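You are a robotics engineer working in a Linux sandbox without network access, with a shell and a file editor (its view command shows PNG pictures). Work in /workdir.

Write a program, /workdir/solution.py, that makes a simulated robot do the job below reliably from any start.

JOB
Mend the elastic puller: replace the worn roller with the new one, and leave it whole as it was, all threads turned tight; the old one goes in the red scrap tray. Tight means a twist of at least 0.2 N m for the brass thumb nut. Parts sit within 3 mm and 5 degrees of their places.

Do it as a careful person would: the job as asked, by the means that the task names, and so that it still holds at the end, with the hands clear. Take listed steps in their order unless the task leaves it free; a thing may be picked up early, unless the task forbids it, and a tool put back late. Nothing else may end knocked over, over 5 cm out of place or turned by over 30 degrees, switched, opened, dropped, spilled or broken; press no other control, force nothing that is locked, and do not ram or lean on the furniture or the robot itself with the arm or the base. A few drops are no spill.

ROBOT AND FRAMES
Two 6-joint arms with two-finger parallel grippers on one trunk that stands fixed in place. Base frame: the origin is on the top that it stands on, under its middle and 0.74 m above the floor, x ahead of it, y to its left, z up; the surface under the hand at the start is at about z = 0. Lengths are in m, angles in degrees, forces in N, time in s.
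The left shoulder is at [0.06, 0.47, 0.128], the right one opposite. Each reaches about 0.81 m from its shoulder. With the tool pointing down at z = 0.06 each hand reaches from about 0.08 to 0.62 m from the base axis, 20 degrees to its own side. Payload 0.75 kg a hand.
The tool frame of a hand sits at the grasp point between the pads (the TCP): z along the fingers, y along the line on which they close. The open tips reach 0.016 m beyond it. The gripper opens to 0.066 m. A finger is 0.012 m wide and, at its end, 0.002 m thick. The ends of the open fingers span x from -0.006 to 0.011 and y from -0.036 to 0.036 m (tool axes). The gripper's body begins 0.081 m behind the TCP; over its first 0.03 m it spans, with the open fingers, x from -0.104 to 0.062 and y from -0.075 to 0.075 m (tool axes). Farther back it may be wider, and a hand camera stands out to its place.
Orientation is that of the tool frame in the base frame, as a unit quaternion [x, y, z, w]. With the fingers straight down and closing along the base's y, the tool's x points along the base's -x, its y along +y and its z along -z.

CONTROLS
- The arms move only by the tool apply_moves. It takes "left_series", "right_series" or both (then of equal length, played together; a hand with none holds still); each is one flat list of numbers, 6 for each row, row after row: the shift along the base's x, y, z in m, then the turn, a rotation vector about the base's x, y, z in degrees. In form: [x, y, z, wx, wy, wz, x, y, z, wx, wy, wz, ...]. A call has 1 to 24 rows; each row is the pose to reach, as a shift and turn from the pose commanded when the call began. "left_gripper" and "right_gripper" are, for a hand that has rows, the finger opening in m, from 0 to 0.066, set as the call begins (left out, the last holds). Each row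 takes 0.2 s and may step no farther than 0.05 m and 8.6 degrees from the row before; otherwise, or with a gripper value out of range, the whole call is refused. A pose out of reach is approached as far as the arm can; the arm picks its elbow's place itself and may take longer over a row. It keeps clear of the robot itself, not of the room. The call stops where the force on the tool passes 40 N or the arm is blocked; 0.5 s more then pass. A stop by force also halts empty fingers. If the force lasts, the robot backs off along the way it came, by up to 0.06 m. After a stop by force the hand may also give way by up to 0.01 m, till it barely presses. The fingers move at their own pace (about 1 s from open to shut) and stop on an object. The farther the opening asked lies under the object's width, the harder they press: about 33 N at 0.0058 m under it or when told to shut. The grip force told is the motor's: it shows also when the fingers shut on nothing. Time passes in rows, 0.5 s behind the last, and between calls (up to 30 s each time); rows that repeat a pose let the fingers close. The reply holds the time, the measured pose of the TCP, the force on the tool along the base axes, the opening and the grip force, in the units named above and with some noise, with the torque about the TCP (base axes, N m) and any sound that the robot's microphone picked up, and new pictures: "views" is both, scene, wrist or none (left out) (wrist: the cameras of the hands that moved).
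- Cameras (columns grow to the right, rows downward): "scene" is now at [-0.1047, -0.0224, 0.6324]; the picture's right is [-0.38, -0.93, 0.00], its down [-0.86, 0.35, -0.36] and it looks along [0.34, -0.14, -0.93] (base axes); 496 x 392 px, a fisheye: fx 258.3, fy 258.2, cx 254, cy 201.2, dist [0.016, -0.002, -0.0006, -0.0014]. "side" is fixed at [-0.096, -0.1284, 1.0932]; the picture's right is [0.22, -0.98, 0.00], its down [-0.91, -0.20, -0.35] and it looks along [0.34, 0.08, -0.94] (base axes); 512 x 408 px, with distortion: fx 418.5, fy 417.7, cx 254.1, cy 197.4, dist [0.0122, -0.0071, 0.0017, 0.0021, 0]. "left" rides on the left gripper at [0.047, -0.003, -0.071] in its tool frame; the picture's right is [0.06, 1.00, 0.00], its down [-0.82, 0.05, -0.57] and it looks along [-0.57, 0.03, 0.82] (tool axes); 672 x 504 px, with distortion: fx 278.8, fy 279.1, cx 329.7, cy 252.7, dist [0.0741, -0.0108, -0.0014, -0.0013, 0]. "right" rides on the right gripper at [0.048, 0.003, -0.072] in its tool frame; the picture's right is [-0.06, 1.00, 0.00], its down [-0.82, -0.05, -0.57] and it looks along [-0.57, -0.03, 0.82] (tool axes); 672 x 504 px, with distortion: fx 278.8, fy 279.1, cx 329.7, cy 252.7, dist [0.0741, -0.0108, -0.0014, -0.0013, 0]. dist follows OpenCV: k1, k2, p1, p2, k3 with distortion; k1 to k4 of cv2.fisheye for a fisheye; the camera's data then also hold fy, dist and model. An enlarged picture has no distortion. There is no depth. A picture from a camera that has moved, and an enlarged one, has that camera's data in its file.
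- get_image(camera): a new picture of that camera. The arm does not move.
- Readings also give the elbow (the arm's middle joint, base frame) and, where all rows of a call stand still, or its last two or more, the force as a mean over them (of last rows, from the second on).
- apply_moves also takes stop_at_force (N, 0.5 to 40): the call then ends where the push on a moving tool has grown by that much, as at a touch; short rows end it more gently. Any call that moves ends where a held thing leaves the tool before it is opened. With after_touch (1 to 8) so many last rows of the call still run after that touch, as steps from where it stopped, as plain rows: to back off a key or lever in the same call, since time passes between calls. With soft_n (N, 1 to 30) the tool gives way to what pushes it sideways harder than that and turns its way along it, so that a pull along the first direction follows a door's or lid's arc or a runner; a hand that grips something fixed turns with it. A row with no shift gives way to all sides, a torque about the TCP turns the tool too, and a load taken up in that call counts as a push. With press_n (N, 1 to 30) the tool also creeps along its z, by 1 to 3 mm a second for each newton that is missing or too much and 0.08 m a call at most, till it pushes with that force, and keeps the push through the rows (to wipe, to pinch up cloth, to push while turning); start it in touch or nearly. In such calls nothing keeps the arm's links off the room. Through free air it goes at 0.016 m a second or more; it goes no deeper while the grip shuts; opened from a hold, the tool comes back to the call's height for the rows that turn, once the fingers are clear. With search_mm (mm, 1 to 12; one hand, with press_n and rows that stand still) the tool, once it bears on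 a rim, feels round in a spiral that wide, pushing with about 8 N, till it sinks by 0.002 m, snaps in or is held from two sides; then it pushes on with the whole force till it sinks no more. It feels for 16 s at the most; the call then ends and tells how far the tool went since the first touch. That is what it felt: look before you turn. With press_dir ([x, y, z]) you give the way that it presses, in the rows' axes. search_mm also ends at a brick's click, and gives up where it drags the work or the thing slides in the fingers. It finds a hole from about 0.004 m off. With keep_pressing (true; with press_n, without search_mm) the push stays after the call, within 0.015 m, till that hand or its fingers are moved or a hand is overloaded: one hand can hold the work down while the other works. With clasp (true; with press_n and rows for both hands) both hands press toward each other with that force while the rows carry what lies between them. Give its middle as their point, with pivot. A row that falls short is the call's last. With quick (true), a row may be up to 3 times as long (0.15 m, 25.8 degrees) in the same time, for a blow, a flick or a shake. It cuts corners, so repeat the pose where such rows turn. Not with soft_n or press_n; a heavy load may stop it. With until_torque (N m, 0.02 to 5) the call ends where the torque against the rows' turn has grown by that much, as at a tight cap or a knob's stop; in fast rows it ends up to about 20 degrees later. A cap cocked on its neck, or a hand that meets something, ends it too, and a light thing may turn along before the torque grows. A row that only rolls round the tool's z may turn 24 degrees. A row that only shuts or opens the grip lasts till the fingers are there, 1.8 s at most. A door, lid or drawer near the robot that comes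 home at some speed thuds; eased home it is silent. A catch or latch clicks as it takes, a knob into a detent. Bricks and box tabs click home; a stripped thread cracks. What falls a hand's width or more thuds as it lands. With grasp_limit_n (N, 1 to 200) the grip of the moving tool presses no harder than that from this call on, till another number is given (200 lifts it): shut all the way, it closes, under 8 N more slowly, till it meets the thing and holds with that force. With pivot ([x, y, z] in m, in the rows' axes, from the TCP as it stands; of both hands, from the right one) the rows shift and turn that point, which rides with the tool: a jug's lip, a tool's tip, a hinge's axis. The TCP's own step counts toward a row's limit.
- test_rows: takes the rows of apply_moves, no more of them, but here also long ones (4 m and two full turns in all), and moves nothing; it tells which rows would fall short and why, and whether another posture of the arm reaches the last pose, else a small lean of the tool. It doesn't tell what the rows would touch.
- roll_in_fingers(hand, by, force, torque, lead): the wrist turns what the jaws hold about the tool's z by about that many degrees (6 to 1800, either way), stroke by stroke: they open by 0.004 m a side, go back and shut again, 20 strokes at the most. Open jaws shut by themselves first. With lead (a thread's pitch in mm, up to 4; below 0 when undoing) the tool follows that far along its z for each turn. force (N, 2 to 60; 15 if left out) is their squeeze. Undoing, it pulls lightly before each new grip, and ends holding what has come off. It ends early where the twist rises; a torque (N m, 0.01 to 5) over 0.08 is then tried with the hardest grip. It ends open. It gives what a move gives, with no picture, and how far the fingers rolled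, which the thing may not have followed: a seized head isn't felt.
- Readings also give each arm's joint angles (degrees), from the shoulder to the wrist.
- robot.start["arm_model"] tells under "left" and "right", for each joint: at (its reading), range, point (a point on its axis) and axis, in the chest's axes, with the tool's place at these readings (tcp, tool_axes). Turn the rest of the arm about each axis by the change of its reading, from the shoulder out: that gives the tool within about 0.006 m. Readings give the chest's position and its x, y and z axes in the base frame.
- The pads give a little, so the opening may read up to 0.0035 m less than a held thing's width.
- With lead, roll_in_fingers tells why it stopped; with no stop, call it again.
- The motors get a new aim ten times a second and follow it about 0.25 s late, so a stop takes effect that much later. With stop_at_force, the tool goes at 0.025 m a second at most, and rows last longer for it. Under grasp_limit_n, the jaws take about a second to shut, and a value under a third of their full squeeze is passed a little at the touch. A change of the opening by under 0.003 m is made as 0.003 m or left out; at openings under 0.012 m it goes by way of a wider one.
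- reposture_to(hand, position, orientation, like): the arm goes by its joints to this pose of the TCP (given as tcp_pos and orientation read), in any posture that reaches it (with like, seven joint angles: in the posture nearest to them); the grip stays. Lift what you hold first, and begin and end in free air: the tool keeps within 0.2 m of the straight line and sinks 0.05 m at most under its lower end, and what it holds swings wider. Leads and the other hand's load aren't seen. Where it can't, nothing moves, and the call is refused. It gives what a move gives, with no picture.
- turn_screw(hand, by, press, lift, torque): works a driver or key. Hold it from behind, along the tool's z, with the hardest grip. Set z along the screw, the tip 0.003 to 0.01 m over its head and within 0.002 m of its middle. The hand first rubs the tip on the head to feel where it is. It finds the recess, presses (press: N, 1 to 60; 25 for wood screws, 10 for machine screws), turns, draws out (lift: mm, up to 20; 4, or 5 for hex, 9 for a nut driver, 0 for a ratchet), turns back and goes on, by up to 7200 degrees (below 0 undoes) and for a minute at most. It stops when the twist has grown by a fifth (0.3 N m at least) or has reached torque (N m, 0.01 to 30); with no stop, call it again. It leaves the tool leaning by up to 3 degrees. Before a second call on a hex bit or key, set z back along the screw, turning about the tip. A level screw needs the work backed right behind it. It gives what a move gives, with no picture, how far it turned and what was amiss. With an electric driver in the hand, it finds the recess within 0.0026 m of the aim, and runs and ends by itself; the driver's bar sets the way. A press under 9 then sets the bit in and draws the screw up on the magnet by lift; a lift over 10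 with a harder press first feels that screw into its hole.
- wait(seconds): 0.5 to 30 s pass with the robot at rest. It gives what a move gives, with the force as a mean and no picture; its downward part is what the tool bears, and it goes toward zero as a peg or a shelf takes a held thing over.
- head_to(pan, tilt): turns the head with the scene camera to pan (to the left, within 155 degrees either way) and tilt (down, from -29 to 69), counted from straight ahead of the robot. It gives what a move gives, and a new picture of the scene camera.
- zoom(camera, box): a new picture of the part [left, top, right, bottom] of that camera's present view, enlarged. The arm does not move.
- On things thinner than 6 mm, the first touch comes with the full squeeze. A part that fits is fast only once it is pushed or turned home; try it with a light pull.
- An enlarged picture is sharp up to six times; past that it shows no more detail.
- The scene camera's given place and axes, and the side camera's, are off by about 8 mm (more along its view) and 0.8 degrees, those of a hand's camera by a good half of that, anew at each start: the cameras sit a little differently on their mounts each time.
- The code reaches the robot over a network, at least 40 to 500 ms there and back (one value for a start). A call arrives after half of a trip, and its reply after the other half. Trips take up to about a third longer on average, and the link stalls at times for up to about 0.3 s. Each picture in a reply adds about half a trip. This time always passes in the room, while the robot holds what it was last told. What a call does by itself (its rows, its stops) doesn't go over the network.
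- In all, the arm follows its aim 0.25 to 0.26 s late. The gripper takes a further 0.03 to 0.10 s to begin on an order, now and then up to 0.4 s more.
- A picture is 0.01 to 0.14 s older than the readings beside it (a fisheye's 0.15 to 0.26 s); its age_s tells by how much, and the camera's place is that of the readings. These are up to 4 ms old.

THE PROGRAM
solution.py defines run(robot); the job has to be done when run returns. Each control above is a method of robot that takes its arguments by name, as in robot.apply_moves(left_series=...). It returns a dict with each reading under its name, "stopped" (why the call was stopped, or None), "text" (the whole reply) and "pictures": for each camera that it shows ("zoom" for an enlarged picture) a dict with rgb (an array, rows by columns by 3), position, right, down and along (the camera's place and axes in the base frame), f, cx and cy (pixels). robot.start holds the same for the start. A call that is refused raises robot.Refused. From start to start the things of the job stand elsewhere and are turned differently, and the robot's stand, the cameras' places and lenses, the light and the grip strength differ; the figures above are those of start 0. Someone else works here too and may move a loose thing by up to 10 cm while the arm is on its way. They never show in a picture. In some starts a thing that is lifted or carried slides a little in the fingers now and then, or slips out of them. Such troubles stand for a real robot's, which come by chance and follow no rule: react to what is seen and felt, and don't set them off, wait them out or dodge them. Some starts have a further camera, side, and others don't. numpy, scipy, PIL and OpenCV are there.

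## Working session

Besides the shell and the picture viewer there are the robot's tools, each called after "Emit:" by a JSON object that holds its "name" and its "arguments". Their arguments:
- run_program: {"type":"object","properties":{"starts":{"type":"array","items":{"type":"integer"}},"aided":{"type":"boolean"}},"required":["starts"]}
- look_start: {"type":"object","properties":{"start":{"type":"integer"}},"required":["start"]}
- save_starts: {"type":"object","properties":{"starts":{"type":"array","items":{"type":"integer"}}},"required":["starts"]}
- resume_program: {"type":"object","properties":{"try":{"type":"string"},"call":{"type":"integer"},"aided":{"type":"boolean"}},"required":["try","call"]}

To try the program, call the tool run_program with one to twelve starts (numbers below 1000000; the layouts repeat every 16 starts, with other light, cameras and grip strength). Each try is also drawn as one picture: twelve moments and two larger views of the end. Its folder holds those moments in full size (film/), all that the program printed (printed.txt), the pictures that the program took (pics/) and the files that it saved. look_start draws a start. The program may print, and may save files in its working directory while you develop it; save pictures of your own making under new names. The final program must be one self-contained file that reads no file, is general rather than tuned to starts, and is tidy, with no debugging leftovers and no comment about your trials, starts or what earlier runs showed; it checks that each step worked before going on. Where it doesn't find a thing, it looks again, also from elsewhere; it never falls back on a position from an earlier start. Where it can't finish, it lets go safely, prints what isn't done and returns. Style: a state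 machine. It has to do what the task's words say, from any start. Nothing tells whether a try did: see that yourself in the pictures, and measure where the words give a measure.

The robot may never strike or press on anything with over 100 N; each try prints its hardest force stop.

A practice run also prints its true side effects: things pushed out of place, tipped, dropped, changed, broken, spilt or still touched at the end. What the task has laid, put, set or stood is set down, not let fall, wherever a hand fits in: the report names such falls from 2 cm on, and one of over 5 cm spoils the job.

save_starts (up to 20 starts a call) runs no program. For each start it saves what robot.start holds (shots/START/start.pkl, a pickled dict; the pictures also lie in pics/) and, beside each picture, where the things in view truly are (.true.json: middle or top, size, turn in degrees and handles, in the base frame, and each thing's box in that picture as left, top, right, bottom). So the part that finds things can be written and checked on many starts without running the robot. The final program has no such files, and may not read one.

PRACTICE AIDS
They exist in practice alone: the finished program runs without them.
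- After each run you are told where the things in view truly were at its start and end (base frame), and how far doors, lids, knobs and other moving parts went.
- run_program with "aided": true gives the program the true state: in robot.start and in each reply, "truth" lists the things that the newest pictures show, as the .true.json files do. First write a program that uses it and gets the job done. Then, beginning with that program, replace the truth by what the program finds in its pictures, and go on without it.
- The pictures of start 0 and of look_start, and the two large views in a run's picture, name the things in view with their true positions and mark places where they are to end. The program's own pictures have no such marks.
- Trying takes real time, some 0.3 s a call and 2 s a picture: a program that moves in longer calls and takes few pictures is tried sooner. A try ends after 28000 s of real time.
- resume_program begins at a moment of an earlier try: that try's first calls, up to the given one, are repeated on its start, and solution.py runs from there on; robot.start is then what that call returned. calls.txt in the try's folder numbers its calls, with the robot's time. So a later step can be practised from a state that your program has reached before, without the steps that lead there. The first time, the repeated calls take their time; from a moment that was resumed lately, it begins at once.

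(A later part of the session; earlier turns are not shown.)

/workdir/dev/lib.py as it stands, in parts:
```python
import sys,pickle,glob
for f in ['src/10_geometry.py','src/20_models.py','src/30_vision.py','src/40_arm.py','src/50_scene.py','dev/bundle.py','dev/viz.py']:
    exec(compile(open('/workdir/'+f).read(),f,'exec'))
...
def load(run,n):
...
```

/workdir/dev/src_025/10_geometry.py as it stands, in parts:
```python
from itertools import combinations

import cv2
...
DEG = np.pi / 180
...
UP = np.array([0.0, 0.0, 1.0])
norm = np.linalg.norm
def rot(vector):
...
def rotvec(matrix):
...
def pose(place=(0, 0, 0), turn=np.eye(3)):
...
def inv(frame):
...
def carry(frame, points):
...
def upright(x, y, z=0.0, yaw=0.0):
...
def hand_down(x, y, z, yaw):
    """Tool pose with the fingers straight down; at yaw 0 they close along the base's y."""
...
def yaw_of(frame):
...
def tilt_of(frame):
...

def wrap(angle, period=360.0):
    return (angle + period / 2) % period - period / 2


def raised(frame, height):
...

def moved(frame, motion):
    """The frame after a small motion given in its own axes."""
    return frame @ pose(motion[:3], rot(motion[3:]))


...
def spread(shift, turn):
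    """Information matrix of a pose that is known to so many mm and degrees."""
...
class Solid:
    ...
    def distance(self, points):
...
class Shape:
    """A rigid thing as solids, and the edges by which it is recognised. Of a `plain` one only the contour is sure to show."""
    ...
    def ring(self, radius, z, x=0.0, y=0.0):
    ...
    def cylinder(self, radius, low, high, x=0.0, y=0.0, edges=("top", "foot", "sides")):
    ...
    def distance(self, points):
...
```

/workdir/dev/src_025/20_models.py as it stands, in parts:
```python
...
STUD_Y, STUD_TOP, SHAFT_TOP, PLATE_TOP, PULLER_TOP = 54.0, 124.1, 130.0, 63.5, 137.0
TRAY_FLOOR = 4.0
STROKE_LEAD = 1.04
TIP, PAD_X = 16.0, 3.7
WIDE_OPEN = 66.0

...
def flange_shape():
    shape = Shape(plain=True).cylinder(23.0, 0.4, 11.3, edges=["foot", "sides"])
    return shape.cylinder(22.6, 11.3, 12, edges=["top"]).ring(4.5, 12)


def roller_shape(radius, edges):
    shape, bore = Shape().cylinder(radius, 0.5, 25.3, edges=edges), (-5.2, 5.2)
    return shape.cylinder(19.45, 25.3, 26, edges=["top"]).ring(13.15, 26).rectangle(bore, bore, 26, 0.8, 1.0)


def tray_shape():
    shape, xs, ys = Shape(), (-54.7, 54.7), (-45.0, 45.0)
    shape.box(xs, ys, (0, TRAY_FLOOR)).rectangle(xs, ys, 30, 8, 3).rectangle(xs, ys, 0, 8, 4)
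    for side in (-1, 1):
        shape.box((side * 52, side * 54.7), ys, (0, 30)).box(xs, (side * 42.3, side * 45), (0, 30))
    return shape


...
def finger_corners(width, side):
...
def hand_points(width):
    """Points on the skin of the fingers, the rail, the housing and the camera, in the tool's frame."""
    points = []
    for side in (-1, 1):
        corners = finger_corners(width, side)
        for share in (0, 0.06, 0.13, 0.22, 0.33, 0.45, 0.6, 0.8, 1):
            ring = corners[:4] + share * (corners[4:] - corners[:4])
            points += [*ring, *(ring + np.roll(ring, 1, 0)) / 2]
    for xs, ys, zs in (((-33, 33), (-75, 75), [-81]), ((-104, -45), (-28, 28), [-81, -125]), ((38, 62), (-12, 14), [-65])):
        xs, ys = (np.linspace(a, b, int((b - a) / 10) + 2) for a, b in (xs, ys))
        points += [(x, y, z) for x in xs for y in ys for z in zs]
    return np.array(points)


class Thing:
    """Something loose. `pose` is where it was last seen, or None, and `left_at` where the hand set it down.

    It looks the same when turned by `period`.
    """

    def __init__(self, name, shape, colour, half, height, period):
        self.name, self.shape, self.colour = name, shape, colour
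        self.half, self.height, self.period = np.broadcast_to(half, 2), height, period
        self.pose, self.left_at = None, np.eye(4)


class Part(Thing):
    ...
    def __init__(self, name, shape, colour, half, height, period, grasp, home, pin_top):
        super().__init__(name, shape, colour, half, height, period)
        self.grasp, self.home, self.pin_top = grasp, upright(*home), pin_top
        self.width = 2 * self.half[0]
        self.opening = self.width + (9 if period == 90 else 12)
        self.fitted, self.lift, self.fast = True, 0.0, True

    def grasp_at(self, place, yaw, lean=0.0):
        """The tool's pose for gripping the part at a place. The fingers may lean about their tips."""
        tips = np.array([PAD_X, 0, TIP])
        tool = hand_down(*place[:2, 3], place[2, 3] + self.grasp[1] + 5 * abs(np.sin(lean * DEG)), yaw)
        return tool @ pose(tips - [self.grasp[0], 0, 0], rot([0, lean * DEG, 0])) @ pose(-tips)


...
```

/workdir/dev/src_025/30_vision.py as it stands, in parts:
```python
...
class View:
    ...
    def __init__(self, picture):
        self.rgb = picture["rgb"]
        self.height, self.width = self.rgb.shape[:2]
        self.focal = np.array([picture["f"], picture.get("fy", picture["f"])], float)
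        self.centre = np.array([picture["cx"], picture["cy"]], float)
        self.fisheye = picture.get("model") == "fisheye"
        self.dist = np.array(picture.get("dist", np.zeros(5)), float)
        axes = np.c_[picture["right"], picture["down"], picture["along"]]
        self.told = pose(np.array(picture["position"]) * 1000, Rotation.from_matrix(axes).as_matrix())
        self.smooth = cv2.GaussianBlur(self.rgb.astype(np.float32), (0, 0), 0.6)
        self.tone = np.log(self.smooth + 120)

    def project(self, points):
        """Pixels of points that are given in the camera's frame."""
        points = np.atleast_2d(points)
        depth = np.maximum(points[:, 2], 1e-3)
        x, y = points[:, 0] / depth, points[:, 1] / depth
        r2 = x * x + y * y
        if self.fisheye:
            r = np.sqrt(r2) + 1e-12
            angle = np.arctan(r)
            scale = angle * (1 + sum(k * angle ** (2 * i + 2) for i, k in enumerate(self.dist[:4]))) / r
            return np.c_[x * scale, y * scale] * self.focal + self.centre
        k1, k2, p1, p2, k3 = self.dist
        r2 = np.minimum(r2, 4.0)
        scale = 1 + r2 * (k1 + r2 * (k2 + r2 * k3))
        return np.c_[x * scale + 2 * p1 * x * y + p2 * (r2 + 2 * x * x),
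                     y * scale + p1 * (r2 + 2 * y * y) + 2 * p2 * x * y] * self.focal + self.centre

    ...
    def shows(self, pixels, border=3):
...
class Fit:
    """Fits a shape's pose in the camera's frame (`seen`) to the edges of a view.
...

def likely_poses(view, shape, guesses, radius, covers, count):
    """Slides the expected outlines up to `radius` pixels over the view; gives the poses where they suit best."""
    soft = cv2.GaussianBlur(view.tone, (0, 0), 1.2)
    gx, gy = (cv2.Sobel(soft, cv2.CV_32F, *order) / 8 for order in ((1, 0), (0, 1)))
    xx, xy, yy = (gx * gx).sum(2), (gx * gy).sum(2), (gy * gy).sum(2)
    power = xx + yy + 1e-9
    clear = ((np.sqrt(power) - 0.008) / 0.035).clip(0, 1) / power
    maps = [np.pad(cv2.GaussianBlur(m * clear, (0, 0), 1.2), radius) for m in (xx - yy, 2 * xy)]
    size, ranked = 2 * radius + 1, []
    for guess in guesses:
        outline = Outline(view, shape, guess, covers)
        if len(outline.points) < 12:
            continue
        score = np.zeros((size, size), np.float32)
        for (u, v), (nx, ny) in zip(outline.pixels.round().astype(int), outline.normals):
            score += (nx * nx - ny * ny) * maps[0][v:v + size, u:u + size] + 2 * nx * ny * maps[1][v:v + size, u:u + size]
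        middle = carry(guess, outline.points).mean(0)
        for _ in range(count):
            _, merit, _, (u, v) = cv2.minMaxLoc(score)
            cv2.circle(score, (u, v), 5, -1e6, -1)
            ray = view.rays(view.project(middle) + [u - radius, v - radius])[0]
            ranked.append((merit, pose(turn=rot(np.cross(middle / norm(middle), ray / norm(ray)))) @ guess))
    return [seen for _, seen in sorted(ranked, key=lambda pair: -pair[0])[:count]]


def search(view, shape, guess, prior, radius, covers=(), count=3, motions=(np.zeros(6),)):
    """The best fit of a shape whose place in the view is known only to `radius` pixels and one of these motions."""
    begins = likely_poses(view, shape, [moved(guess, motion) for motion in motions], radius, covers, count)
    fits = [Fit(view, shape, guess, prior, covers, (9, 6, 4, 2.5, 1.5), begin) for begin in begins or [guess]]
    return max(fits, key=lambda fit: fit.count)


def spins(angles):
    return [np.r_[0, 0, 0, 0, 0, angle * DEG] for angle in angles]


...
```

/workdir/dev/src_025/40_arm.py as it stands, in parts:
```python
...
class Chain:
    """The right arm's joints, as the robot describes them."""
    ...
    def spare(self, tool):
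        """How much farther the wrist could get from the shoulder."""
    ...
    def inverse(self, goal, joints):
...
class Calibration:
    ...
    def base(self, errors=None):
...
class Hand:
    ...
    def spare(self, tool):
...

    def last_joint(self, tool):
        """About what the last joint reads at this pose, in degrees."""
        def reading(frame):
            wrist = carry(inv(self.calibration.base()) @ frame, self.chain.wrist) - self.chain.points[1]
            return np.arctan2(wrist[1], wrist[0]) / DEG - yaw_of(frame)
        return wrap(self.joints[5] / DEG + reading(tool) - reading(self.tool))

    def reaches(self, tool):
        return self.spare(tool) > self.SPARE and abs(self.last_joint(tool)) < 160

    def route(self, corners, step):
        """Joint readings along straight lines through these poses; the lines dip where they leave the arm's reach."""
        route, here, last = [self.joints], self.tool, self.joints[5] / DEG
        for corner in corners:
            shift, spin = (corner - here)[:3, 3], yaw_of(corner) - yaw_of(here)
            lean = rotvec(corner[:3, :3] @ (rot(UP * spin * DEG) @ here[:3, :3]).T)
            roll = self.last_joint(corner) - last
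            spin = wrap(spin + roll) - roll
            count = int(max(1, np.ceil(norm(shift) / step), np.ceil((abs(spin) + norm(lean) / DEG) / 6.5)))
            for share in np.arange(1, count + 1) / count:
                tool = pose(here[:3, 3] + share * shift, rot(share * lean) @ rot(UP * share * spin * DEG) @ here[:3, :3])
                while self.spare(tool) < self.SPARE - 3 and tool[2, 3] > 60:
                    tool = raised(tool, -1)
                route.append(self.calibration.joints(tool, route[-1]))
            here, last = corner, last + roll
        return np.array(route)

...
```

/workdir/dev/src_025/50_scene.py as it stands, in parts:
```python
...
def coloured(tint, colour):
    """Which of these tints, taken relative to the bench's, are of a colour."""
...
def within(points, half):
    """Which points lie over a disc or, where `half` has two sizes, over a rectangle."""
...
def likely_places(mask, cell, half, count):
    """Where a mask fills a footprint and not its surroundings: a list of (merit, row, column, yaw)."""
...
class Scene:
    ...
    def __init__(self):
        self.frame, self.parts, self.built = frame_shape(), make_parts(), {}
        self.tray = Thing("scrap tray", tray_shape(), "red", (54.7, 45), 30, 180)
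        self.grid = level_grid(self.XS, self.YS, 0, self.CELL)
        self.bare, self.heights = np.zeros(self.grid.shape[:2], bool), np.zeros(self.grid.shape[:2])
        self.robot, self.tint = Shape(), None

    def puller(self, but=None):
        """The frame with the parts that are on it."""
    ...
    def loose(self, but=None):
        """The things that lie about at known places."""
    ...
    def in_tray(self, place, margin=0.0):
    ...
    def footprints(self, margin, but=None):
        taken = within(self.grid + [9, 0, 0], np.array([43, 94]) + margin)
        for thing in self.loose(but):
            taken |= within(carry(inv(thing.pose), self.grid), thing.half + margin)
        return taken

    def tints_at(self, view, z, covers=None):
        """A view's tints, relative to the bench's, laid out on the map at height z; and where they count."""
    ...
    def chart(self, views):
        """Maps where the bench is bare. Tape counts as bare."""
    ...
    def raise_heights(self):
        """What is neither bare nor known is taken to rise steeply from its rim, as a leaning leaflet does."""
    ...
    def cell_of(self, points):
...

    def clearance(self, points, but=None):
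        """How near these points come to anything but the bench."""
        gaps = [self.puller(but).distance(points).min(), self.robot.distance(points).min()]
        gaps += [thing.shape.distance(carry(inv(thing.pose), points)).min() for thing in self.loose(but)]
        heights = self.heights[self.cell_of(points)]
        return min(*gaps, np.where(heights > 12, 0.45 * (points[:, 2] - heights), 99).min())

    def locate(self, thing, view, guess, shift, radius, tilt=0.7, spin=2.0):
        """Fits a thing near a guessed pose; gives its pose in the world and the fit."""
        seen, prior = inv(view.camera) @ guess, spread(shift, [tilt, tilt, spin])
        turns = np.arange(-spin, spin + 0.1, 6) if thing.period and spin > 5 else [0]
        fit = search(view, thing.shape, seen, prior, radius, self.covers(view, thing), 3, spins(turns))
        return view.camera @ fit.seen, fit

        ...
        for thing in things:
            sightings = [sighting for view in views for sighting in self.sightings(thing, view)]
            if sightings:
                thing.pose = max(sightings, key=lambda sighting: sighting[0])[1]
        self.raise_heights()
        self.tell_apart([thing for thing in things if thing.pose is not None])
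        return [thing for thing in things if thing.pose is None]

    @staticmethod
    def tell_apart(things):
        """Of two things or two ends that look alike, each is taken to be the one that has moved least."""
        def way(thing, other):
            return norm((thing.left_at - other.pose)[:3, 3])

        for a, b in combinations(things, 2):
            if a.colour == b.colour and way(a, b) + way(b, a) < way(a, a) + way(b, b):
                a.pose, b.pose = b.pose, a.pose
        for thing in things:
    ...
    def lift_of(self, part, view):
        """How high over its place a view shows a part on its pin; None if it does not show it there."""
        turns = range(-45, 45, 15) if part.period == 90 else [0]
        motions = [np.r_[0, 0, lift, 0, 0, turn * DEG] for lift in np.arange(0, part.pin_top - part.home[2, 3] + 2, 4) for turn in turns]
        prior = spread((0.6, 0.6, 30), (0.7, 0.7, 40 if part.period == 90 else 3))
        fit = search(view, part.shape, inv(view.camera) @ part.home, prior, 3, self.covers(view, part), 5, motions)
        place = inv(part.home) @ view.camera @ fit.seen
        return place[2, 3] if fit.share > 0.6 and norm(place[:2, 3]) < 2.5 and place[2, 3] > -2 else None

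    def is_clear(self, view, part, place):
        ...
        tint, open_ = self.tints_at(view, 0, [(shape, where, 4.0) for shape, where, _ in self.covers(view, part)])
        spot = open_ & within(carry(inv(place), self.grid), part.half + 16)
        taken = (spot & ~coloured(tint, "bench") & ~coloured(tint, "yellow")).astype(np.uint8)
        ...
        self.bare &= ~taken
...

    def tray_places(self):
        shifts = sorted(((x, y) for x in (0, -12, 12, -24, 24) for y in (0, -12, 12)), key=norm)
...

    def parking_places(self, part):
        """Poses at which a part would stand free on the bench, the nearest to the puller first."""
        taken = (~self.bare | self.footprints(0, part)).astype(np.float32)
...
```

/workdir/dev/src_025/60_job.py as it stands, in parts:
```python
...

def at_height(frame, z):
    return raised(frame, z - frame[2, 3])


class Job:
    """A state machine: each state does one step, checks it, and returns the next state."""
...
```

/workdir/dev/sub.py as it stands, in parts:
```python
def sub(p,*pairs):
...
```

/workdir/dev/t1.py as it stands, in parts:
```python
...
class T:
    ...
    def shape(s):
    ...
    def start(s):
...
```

```bash
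cd /workdir; cat > dev/e1.py <<'EOF'
exec(open('/workdir/dev/sub.py').read())
sub('src/10_geometry.py',
("from itertools import combinations\n","from copy import copy\nfrom itertools import combinations\n"),
('''def wrap(angle, period=360.0):''','''def lean_of(tool):
    """How far a tool leans about the line on which its fingers close; above zero its camera's side is up."""
    return np.arctan2(tool[2, 0], -tool[2, 2]) / DEG


def tipped(angle, axis=(0, 1, 0)):
    return pose(turn=rot(np.multiply(axis, angle * DEG)))


def wrap(angle, period=360.0):'''),
('''def moved(frame, motion):''','''def backed(tool, way):
    """A tool's pose on its way out: back along its fingers at first, then straight up."""
    along = min(way, 45.0)
    return raised(tool @ pose(-UP * along), way - along)


def moved(frame, motion):'''),
)
sub('src/20_models.py',
("TIP, PAD_X = 16.0, 3.7\n","TIP, PAD_X, PAD_Z = 16.0, 3.7, 11.0\n"),
('''    shape = Shape(plain=True).cylinder(23.0, 0.4, 11.3, edges=["foot", "sides"])
    return shape.cylinder(22.6, 11.3, 12, edges=["top"]).ring(4.5, 12)''',
'''    shape = Shape(plain=True).cylinder(23.0, 0.4, 11.3, edges=["foot", "sides"])
    return shape.cylinder(22.6, 0, 12, edges=["top"]).ring(4.5, 12)'''),
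('''shape.cylinder(19.45, 25.3, 26, edges=["top"])''','''shape.cylinder(19.45, 0, 26, edges=["top"])'''),
('''shape, xs, ys = Shape(), (-54.7, 54.7), (-45.0, 45.0)''','''shape, xs, ys = Shape(plain=True), (-54.7, 54.7), (-45.0, 45.0)'''),
('''    """Points on the skin of the fingers, the rail, the housing and the camera, in the tool's frame."""
    points = []
''','''    """Points on the skin of the fingers, the rail, the housing, the camera and the wrist, in the tool's frame."""
    points = [(x, y, z) for x in (-35, 35) for y in (-35, 35) for z in range(-230, -100, 20)]
'''),
('''    """Something loose. `pose` is where it was last seen, or None, and `left_at` where the hand set it down.

    It looks the same when turned by `period`.
    """
''','''    """Something loose, which looks the same when turned by `period`.

    `pose` is where it was last seen, or None. Until that is `sure`, it may as well be at one of the `other_poses`.
    """
'''),
('''        self.pose, self.left_at = None, np.eye(4)
''','''        self.corners = np.vstack([solid.corners for solid in shape.solids])
        self.pose, self.sure, self.other_poses, self.left_at = None, False, [], np.eye(4)

    def spot(self, place):
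        """The level frame that lies under the thing's middle and touches it from below."""
        middle = carry(place, UP * self.height / 2)
        return upright(*middle[:2], carry(place, self.corners)[:, 2].min(), yaw_of(place))

    def stood(self, attitude, spot):
        """The thing's pose when it stands on a spot in this attitude."""
        place = spot @ attitude
        return pose((spot - self.spot(place))[:3, 3]) @ place
'''),
('''    def grasp_at(self, place, yaw, lean=0.0):
        """The tool's pose for gripping the part at a place. The fingers may lean about their tips."""
        tips = np.array([PAD_X, 0, TIP])
        tool = hand_down(*place[:2, 3], place[2, 3] + self.grasp[1] + 5 * abs(np.sin(lean * DEG)), yaw)
        return tool @ pose(tips - [self.grasp[0], 0, 0], rot([0, lean * DEG, 0])) @ pose(-tips)
''','''    def attitudes(self, step):
        """The ways in which it may lie, about `step` degrees apart, in groups of one tilt."""
        if self.period == 180:
            tilts = [tipped(pitch, (1, 0, 0)) for pitch in range(-60, 61, step)] + [tipped(roll) for roll in (-45, 45, 90)]
            return [[upright(0, 0, 0, yaw) @ tilt for yaw in range(-18, 19, 6)] for tilt in tilts]
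        groups = [[upright(0, 0, 0, yaw) for yaw in range(0, self.period + 1, 6)]]
        for tilt in range(step, (90 if self.two_faced else 180) + 1, step):
            yaws = np.linspace(0, 360, 1 + int(360 * np.sin(tilt * DEG) / step), endpoint=False)
            groups.append([upright(0, 0, 0, yaw) @ tipped(tilt) for yaw in yaws])
        return groups

    def grasp_at(self, place, spin, swing=0.0):
        """The tool's pose for gripping the part at a place: turned by `spin` about its axis and by `swing` off that axis."""
        pad = np.array([PAD_X if abs(swing) > 1 else self.grasp[0], 0, PAD_Z])
        tool = place @ hand_down(0, 0, self.grasp[1] - PAD_Z, spin) @ tipped(swing) @ pose(-pad)
        tips = carry(tool, [finger_corners(self.opening, side)[:4] for side in (-1, 1)])
        return raised(tool, max(0, self.spot(place)[2, 3] + 2 - tips[..., 2].min()))

    def grasps(self, place, leans):
        """Tool poses for gripping it with these leans: a list of (swing, poses), the smallest swing first."""
        if self.period == 180:
            spins = (-90, 90)
        elif abs(place[2, 2]) > 0.96:
            spins = range(-180, 180, 15)
        else:
            spins = np.arctan2(place[2, 1], place[2, 0]) / DEG + np.array([0, 180])
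        groups = {}
        for spin in spins:
            for lean in leans:
                swing = wrap(lean - lean_of(place @ hand_down(0, 0, 0, spin)))
                groups.setdefault(5 * round(abs(swing) / 5), []).append(self.grasp_at(place, spin, swing))
        return sorted(groups.items())
'''),
('''        self.fitted, self.lift, self.fast = True, 0.0, True
''','''        self.two_faced = colour not in ("black", "yellow")
        self.fitted, self.lift, self.fast = True, 0.0, True
'''),
)
sub('src/30_vision.py',
('''    def project(self, points):''','''    def by_redness(self):
        """The same view with edges only where the red changes."""
        view = copy(self)
        view.tone = 0.4 * np.log((self.smooth[..., :1] + 25) / (self.smooth + 25))
        return view

    def project(self, points):'''),
('''over the view; gives the poses where they suit best."""''','''over the view; gives the best pairs of guess and slid pose."""'''),
('''            ranked.append((merit, pose(turn=rot(np.cross(middle / norm(middle), ray / norm(ray)))) @ guess))
    return [seen for _, seen in sorted(ranked, key=lambda pair: -pair[0])[:count]]


def search(view, shape, guess, prior, radius, covers=(), count=3, motions=(np.zeros(6),)):
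    """The best fit of a shape whose place in the view is known only to `radius` pixels and one of these motions."""
    begins = likely_poses(view, shape, [moved(guess, motion) for motion in motions], radius, covers, count)
    fits = [Fit(view, shape, guess, prior, covers, (9, 6, 4, 2.5, 1.5), begin) for begin in begins or [guess]]
    return max(fits, key=lambda fit: fit.count)


def spins(angles):
    return [np.r_[0, 0, 0, 0, 0, angle * DEG] for angle in angles]
''','''            ranked.append((merit, guess, pose(turn=rot(np.cross(middle / norm(middle), ray / norm(ray)))) @ guess))
    return [entry[1:] for entry in sorted(ranked, key=lambda entry: -entry[0])[:count]]


def search(view, shape, guesses, prior, radius, covers=(), count=3):
    """The best fit of a shape that the view shows within `radius` pixels of one of these guesses."""
    pairs = likely_poses(view, shape, guesses, radius, covers, count) or [(guesses[0], None)]
    fits = [Fit(view, shape, guess, prior, covers, (9, 6, 4, 2.5, 1.5), begin) for guess, begin in pairs]
    return max(fits, key=lambda fit: fit.count)


def spun(frame, angles):
    return [frame @ upright(0, 0, 0, angle) for angle in angles]
'''),
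('''def likely_poses(view, shape, guesses, radius, covers, count):''','''def likely_poses(view, shape, guesses, radius, covers, count):'''),
('''    soft = cv2.GaussianBlur(view.tone, (0, 0), 1.2)
    gx, gy = (cv2.Sobel(soft, cv2.CV_32F, *order) / 8 for order in ((1, 0), (0, 1)))
    xx, xy, yy = (gx * gx).sum(2), (gx * gy).sum(2), (gy * gy).sum(2)
    power = xx + yy + 1e-9
    clear = ((np.sqrt(power) - 0.008) / 0.035).clip(0, 1) / power
    maps = [np.pad(cv2.GaussianBlur(m * clear, (0, 0), 1.2), radius) for m in (xx - yy, 2 * xy)]
''','''    maps = [np.pad(grain, radius) for grain in view.grain]
'''),
('''        self.tone = np.log(self.smooth + 120)
''','''        self.set_tone(np.log(self.smooth + 120))

    def set_tone(self, tone):
        """`tone` is the picture in which edges are sought; `grain` holds the cosine and sine of twice their direction."""
        soft = cv2.GaussianBlur(tone, (0, 0), 1.2)
        gx, gy = (cv2.Sobel(soft, cv2.CV_32F, *order) / 8 for order in ((1, 0), (0, 1)))
        xx, xy, yy = (gx * gx).sum(2), (gx * gy).sum(2), (gy * gy).sum(2)
        power = xx + yy + 1e-9
        clear = ((np.sqrt(power) - 0.008) / 0.035).clip(0, 1) / power
        self.tone, self.grain = tone, [cv2.GaussianBlur(m * clear, (0, 0), 1.2) for m in (xx - yy, 2 * xy)]
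'''),
('''        view.tone = 0.4 * np.log((self.smooth[..., :1] + 25) / (self.smooth + 25))
''','''        view.set_tone(0.4 * np.log((self.smooth[..., :1] + 25) / (self.smooth + 25)))
'''),
)
sub('src/40_arm.py',
('''    def last_joint(self, tool):
        """About what the last joint reads at this pose, in degrees."""
        def reading(frame):
            wrist = carry(inv(self.calibration.base()) @ frame, self.chain.wrist) - self.chain.points[1]
            return np.arctan2(wrist[1], wrist[0]) / DEG - yaw_of(frame)
        return wrap(self.joints[5] / DEG + reading(tool) - reading(self.tool))

    def reaches(self, tool):
        return self.spare(tool) > self.SPARE and abs(self.last_joint(tool)) < 160
''','''    def heading(self, tool):
        wrist = carry(inv(self.calibration.base()) @ tool, self.chain.wrist) - self.chain.points[1]
        return np.arctan2(wrist[1], wrist[0]) / DEG

    def last_joint(self, tool):
        """About what the last joint reads at this pose, in degrees."""
        return wrap(self.heading(tool) - yaw_of(inv(self.calibration.base()) @ tool))

    def reaches(self, tool):
        """Whether the arm gets to a pose with its joints well inside their ranges."""
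        if self.spare(tool) < self.SPARE or abs(self.last_joint(tool)) > 158:
            return False
        if tilt_of(tool) > 172:
            return True
        try:
            joints = self.calibration.joints(tool, np.r_[self.heading(tool), 10, 80, 0, 85, self.last_joint(tool)] * DEG)
        except Setback:
            return False
        inside = np.minimum(joints - self.chain.limits[:, 0], self.chain.limits[:, 1] - joints).min() > 8 * DEG
        return inside and joints[4] > 20 * DEG and abs(joints[3]) < 100 * DEG
'''),
("route, here, last = [self.joints], self.tool, self.joints[5] / DEG\n","route, here, last = [self.joints], self.tool, self.last_joint(self.tool)\n"),
)
EOF
python3 dev/e1.py; grep -n "search(\|spins(" src/*.py
python3 - <<'EOF'
import re,glob
exec(open('/workdir/dev/lib.py').read())
import pickle
s=pickle.load(open(glob.glob('/workdir/shots/*/start.pkl')[0],'rb'))
c=Chain(s);print(c.limits/DEG,c.home/DEG)
for z in (10,60,182):
  for r in (250,400,550):
    try: print(z,r,c.inverse(hand_down(60+r,-470,z,0),np.r_[0,10,80,0,85,0]*DEG)/DEG)
    except Exception as e: print(z,r,e)
EOF
```

```text
src/30_vision.py:179:def search(view, shape, guesses, prior, radius, covers=(), count=3):
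src/50_scene.py:78:    fits = [search(view, puller, inv(view.told) @ upright(*grid[row, column, :2], 0, yaw + flip), spread([15, 15, 8], [1, 1, 6]), 6)
src/50_scene.py:176:        fit = search(view, thing.shape, seen, prior, radius, self.covers(view, thing), 3, spins(turns))
src/50_scene.py:236:        fit = search(view, part.shape, inv(view.camera) @ part.home, prior, 3, self.covers(view, part), 5, motions)
src/60_job.py:56:    def look(self, radius=0, motions=spins([0])):
src/60_job.py:70:            view.fit = search(view, puller, guess, prior, radius, view.covers, 4, motions)
src/60_job.py:96:        fit = search(view, part.shape, guess, spread((1.5, 1.5, 0.5), (0.5, 0.5, 3)), 8, view.fingers)
src/60_job.py:100:            slid = search(view, part.shape, guess, prior, 45, view.fingers, 4, slides)
src/60_job.py:350:        view = self.look(70, spins(range(-15, 16, 3)))
[[-175.  175.]
 [-104.   70.]
 [   2.  178.]
 [-175.  175.]
 [-105.  126.]
 [-175.  175.]] [  0.85  -7.97  87.86   0.04 101.23   0.82]
10 250 [  0.05  -2.44 139.76   0.    42.72   0.  ]
10 400 [  0.03  20.2  106.49   0.    53.36  -0.01]
10 550 [ 0.02 47.17 58.    0.   74.87 -0.02]
60 250 [  0.05 -10.15 135.62   0.    54.58   0.01]
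60 400 [  0.03  15.16 103.15   0.    61.74  -0.01]
60 550 [ 0.02 44.51 53.24  0.   82.3  -0.02]
182 250 [  0.05 -19.87 119.2    0.    80.71   0.01]
182 400 [ 0.03  8.26 88.36  0.   83.43 -0.01]
182 550 [  0.02  52.85  13.56   0.   113.64  -0.02]
```

```bash
cd /workdir; python3 - <<'EOF'
exec(open('/workdir/dev/sub.py').read())
s=open('src/50_scene.py').read()
a=s.index("    def locate(self");b=s.index("    @staticmethod\n    def tell_apart")
s=s[:a]+'''    def locate(self, thing, view, guess, shift, radius):
        """Fits a thing near a guessed pose, whose height and tilt it keeps; gives its pose in the world and the fit."""
        spin = {0: 0, 90: 45, 180: 6}[thing.period] if tilt_of(guess) < 20 else 0
        axes = np.kron(np.eye(2), guess[:3, :3])
        prior = axes.T @ spread((shift, shift, 0.7), (0.7, 0.7, 6)) @ axes
        guesses = spun(inv(view.camera) @ guess, range(-spin, spin + 1, 6))
        fit = search(view.by_redness() if thing is self.tray else view, thing.shape, guesses, prior, radius, self.covers(view, thing))
        seen = view.camera @ fit.seen
        turn = rot(UP * rotvec(seen[:3, :3] @ guess[:3, :3].T)[2])
        return pose((*seen[:2, 3], guess[2, 3]), turn @ guess[:3, :3]), fit

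    def any_way(self, part, view, spot, step, radius):
        """Fits a part that lies about a spot in an unknown attitude; gives a pose and a fit for each tilt."""
        world, covers = inv(view.camera), self.covers(view, part)
        fits = [search(view, part.shape, [world @ part.stood(attitude, spot) for attitude in group], spread(6, 8), radius, covers, 2)
                for group in part.attitudes(step)]
        return [(view.camera @ fit.seen, fit) for fit in fits]

    def examine(self, part, views):
        """The pose near a part's last one, in any attitude, that suits two close views best; None if none suits both."""
        found = []
        for first, second in (views, views[::-1]):
            for place, fit in self.any_way(part, first, part.spot(part.pose), 15, 35):
                if fit.sound:
                    there = search(second, part.shape, [inv(second.camera) @ place], 0.1 * fit.info + spread(6, 8), 8,
                                   self.covers(second, part), 2)
                    place = second.camera @ there.seen
                    back = Fit(first, part.shape, inv(first.camera) @ place, spread(0.2, 0.2), self.covers(first, part), (2.5, 1.5))
                    if there.sound and back.sound and self.stands_free(part, place):
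                        found.append((there.count * there.share + back.count * back.share, place))
        return self.settled(part, max(found, key=lambda entry: entry[0])[1]) if found else None

    def settled(self, part, place):
        """A part that is nearly flat is taken to be flat, and one near the bench or the tray's floor to lie on it."""
        spot = part.spot(place)
        level = TRAY_FLOOR if self.in_tray(spot) else 0.0
        spot = at_height(spot, level) if abs(spot[2, 3] - level) < 3 else spot
        if part.two_faced and tilt_of(place) > 90:
            place = place @ tipped(180)
        flat = abs(wrap(tilt_of(place), 180)) < 5
        return part.stood(tipped(180 * round(tilt_of(place) / 180)) if flat else pose(turn=(inv(spot) @ place)[:3, :3]), spot)

    def stands_free(self, thing, place):
        """Whether a thing could be at this place: in no other thing, and with bench or known things round it."""
        if self.gap(carry(place, [UP * thing.height / 2]), thing) < 3:
            return False
        local = carry(inv(thing.spot(place)), self.grid)
        rim = within(local, thing.half + 24) & ~within(local, thing.half + 12)
        return (self.bare | self.footprints(6, thing))[rim].mean() > 0.4

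    def patches(self, thing, view):
        """Where a view shows a thing's colour and size on the bench, in the tray or on the puller: a list of (merit, spot)."""
        found = []
        for level in (0,) if thing is self.tray else (0, PLATE_TOP, 105):
            tint, open_ = self.tints_at(view, level + thing.height * (0.6 if thing is self.tray else 0.9))
            open_ &= level == 0 or within(self.grid + [9, 0, 0], np.array([43, 75]) + thing.half[1])
            for merit, row, column, yaw in likely_places(coloured(tint, thing.colour) & open_, self.CELL, thing.half, 4):
                spot = upright(*self.grid[row, column, :2], level, yaw)
                if merit > 0.25:
                    found.append((merit, raised(spot, TRAY_FLOOR) if self.in_tray(spot) else spot))
        return found

    def sightings(self, thing, view):
        """Poses in which a view seems to show a thing: a list of (merit, pose)."""
        found = []
        for merit, spot in self.patches(thing, view):
            if thing is self.tray:
                options = [self.locate(thing, view, guess, 8, 10) for guess in spun(spot, (0, 90))]
            else:
                options = self.any_way(thing, view, spot, 30, 10)
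            found += [(fit.share * fit.count ** 0.25 * merit ** 0.5, place) for place, fit in options
                      if fit.share > 0.55 and fit.count > 30 and self.stands_free(thing, place)]
        return found

    def is_still_there(self, thing, views):
        fits = (self.locate(thing, view, thing.pose, 1, 2) for view in views)
        return any(fit.share > 0.7 and fit.count > 30 and norm((place - thing.pose)[:3, 3]) < 3 for place, fit in fits)

    def find(self, things, views):
        """Maps the bench and looks for those of the things that are not where they were; gives those that no view shows."""
        lost = [thing for thing in things if thing.pose is None or not thing.sure or not self.is_still_there(thing, views)]
        for thing in lost:
            thing.pose, thing.sure = None, False
        self.chart(views)
        for thing in lost:
            places = []
            for _, place in sorted((entry for view in views for entry in self.sightings(thing, view)), key=lambda entry: -entry[0]):
                if all(norm((thing.spot(place) - thing.spot(other))[:2, 3]) > 25 for other in places):
                    places.append(place)
            thing.pose, *thing.other_poses = places[:4] or [None]
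        self.raise_heights()
        self.tell_apart([thing for thing in lost if thing.pose is not None])
        return [thing for thing in lost if thing.pose is None]

'''+s[b:]
open('src/50_scene.py','w').write(s)
sub('src/50_scene.py',
('''    fits = [search(view, puller, inv(view.told) @ upright(*grid[row, column, :2], 0, yaw + flip), spread([15, 15, 8], [1, 1, 6]), 6)
''','''    fits = [search(view, puller, [inv(view.told) @ upright(*grid[row, column, :2], 0, yaw + flip)], spread([15, 15, 8], [1, 1, 6]), 6)
'''),
("within(carry(inv(thing.pose), self.grid), thing.half + margin)","within(carry(inv(thing.spot(thing.pose)), self.grid), thing.half + margin)"),
('''    def clearance(self, points, but=None):
        """How near these points come to anything but the bench."""
        gaps = [self.puller(but).distance(points).min(), self.robot.distance(points).min()]
        gaps += [thing.shape.distance(carry(inv(thing.pose), points)).min() for thing in self.loose(but)]
        heights = self.heights[self.cell_of(points)]
        return min(*gaps, np.where(heights > 12, 0.45 * (points[:, 2] - heights), 99).min())
''','''    def gap(self, points, but=None):
        """How near these points come to a known thing."""
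        gaps = [self.puller(but).distance(points).min(), self.robot.distance(points).min()]
        return min(gaps + [thing.shape.distance(carry(inv(thing.pose), points)).min() for thing in self.loose(but)])

    def clearance(self, points, but=None):
        """How near these points come to anything but the bench."""
        heights = self.heights[self.cell_of(points)]
        return min(self.gap(points, but), np.where(heights > 12, 0.45 * (points[:, 2] - heights), 99).min())
'''),
("self.robot, self.tint = Shape(), None","self.robot, self.tint = None, None"),
('''        motions = [np.r_[0, 0, lift, 0, 0, turn * DEG] for lift in np.arange(0, part.pin_top - part.home[2, 3] + 2, 4) for turn in turns]
''','''        lifts = np.arange(0, part.pin_top - part.home[2, 3] + 2, 4)
        guesses = [inv(view.camera) @ part.home @ upright(0, 0, lift, turn) for lift in lifts for turn in turns]
'''),
("fit = search(view, part.shape, inv(view.camera) @ part.home, prior, 3, self.covers(view, part), 5, motions)","fit = search(view, part.shape, guesses, prior, 3, self.covers(view, part), 5)"),
("spot = open_ & within(carry(inv(place), self.grid), part.half + 16)","spot = open_ & within(carry(inv(part.spot(place)), self.grid), part.half + 16)"),
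("    def tray_places(self):","    def tray_spots(self):"),
('''    def parking_places(self, part):
        """Poses at which a part''','''    def parking_spots(self, part):
        """Spots at which a part'''),
)
sub('src/10_geometry.py',('''def backed(tool, way):''','''def at_height(frame, z):
    return raised(frame, z - frame[2, 3])


def backed(tool, way):'''))
sub('src/60_job.py',('''def at_height(frame, z):
    return raised(frame, z - frame[2, 3])


''',''))
EOF
```

```text
(no output)
```

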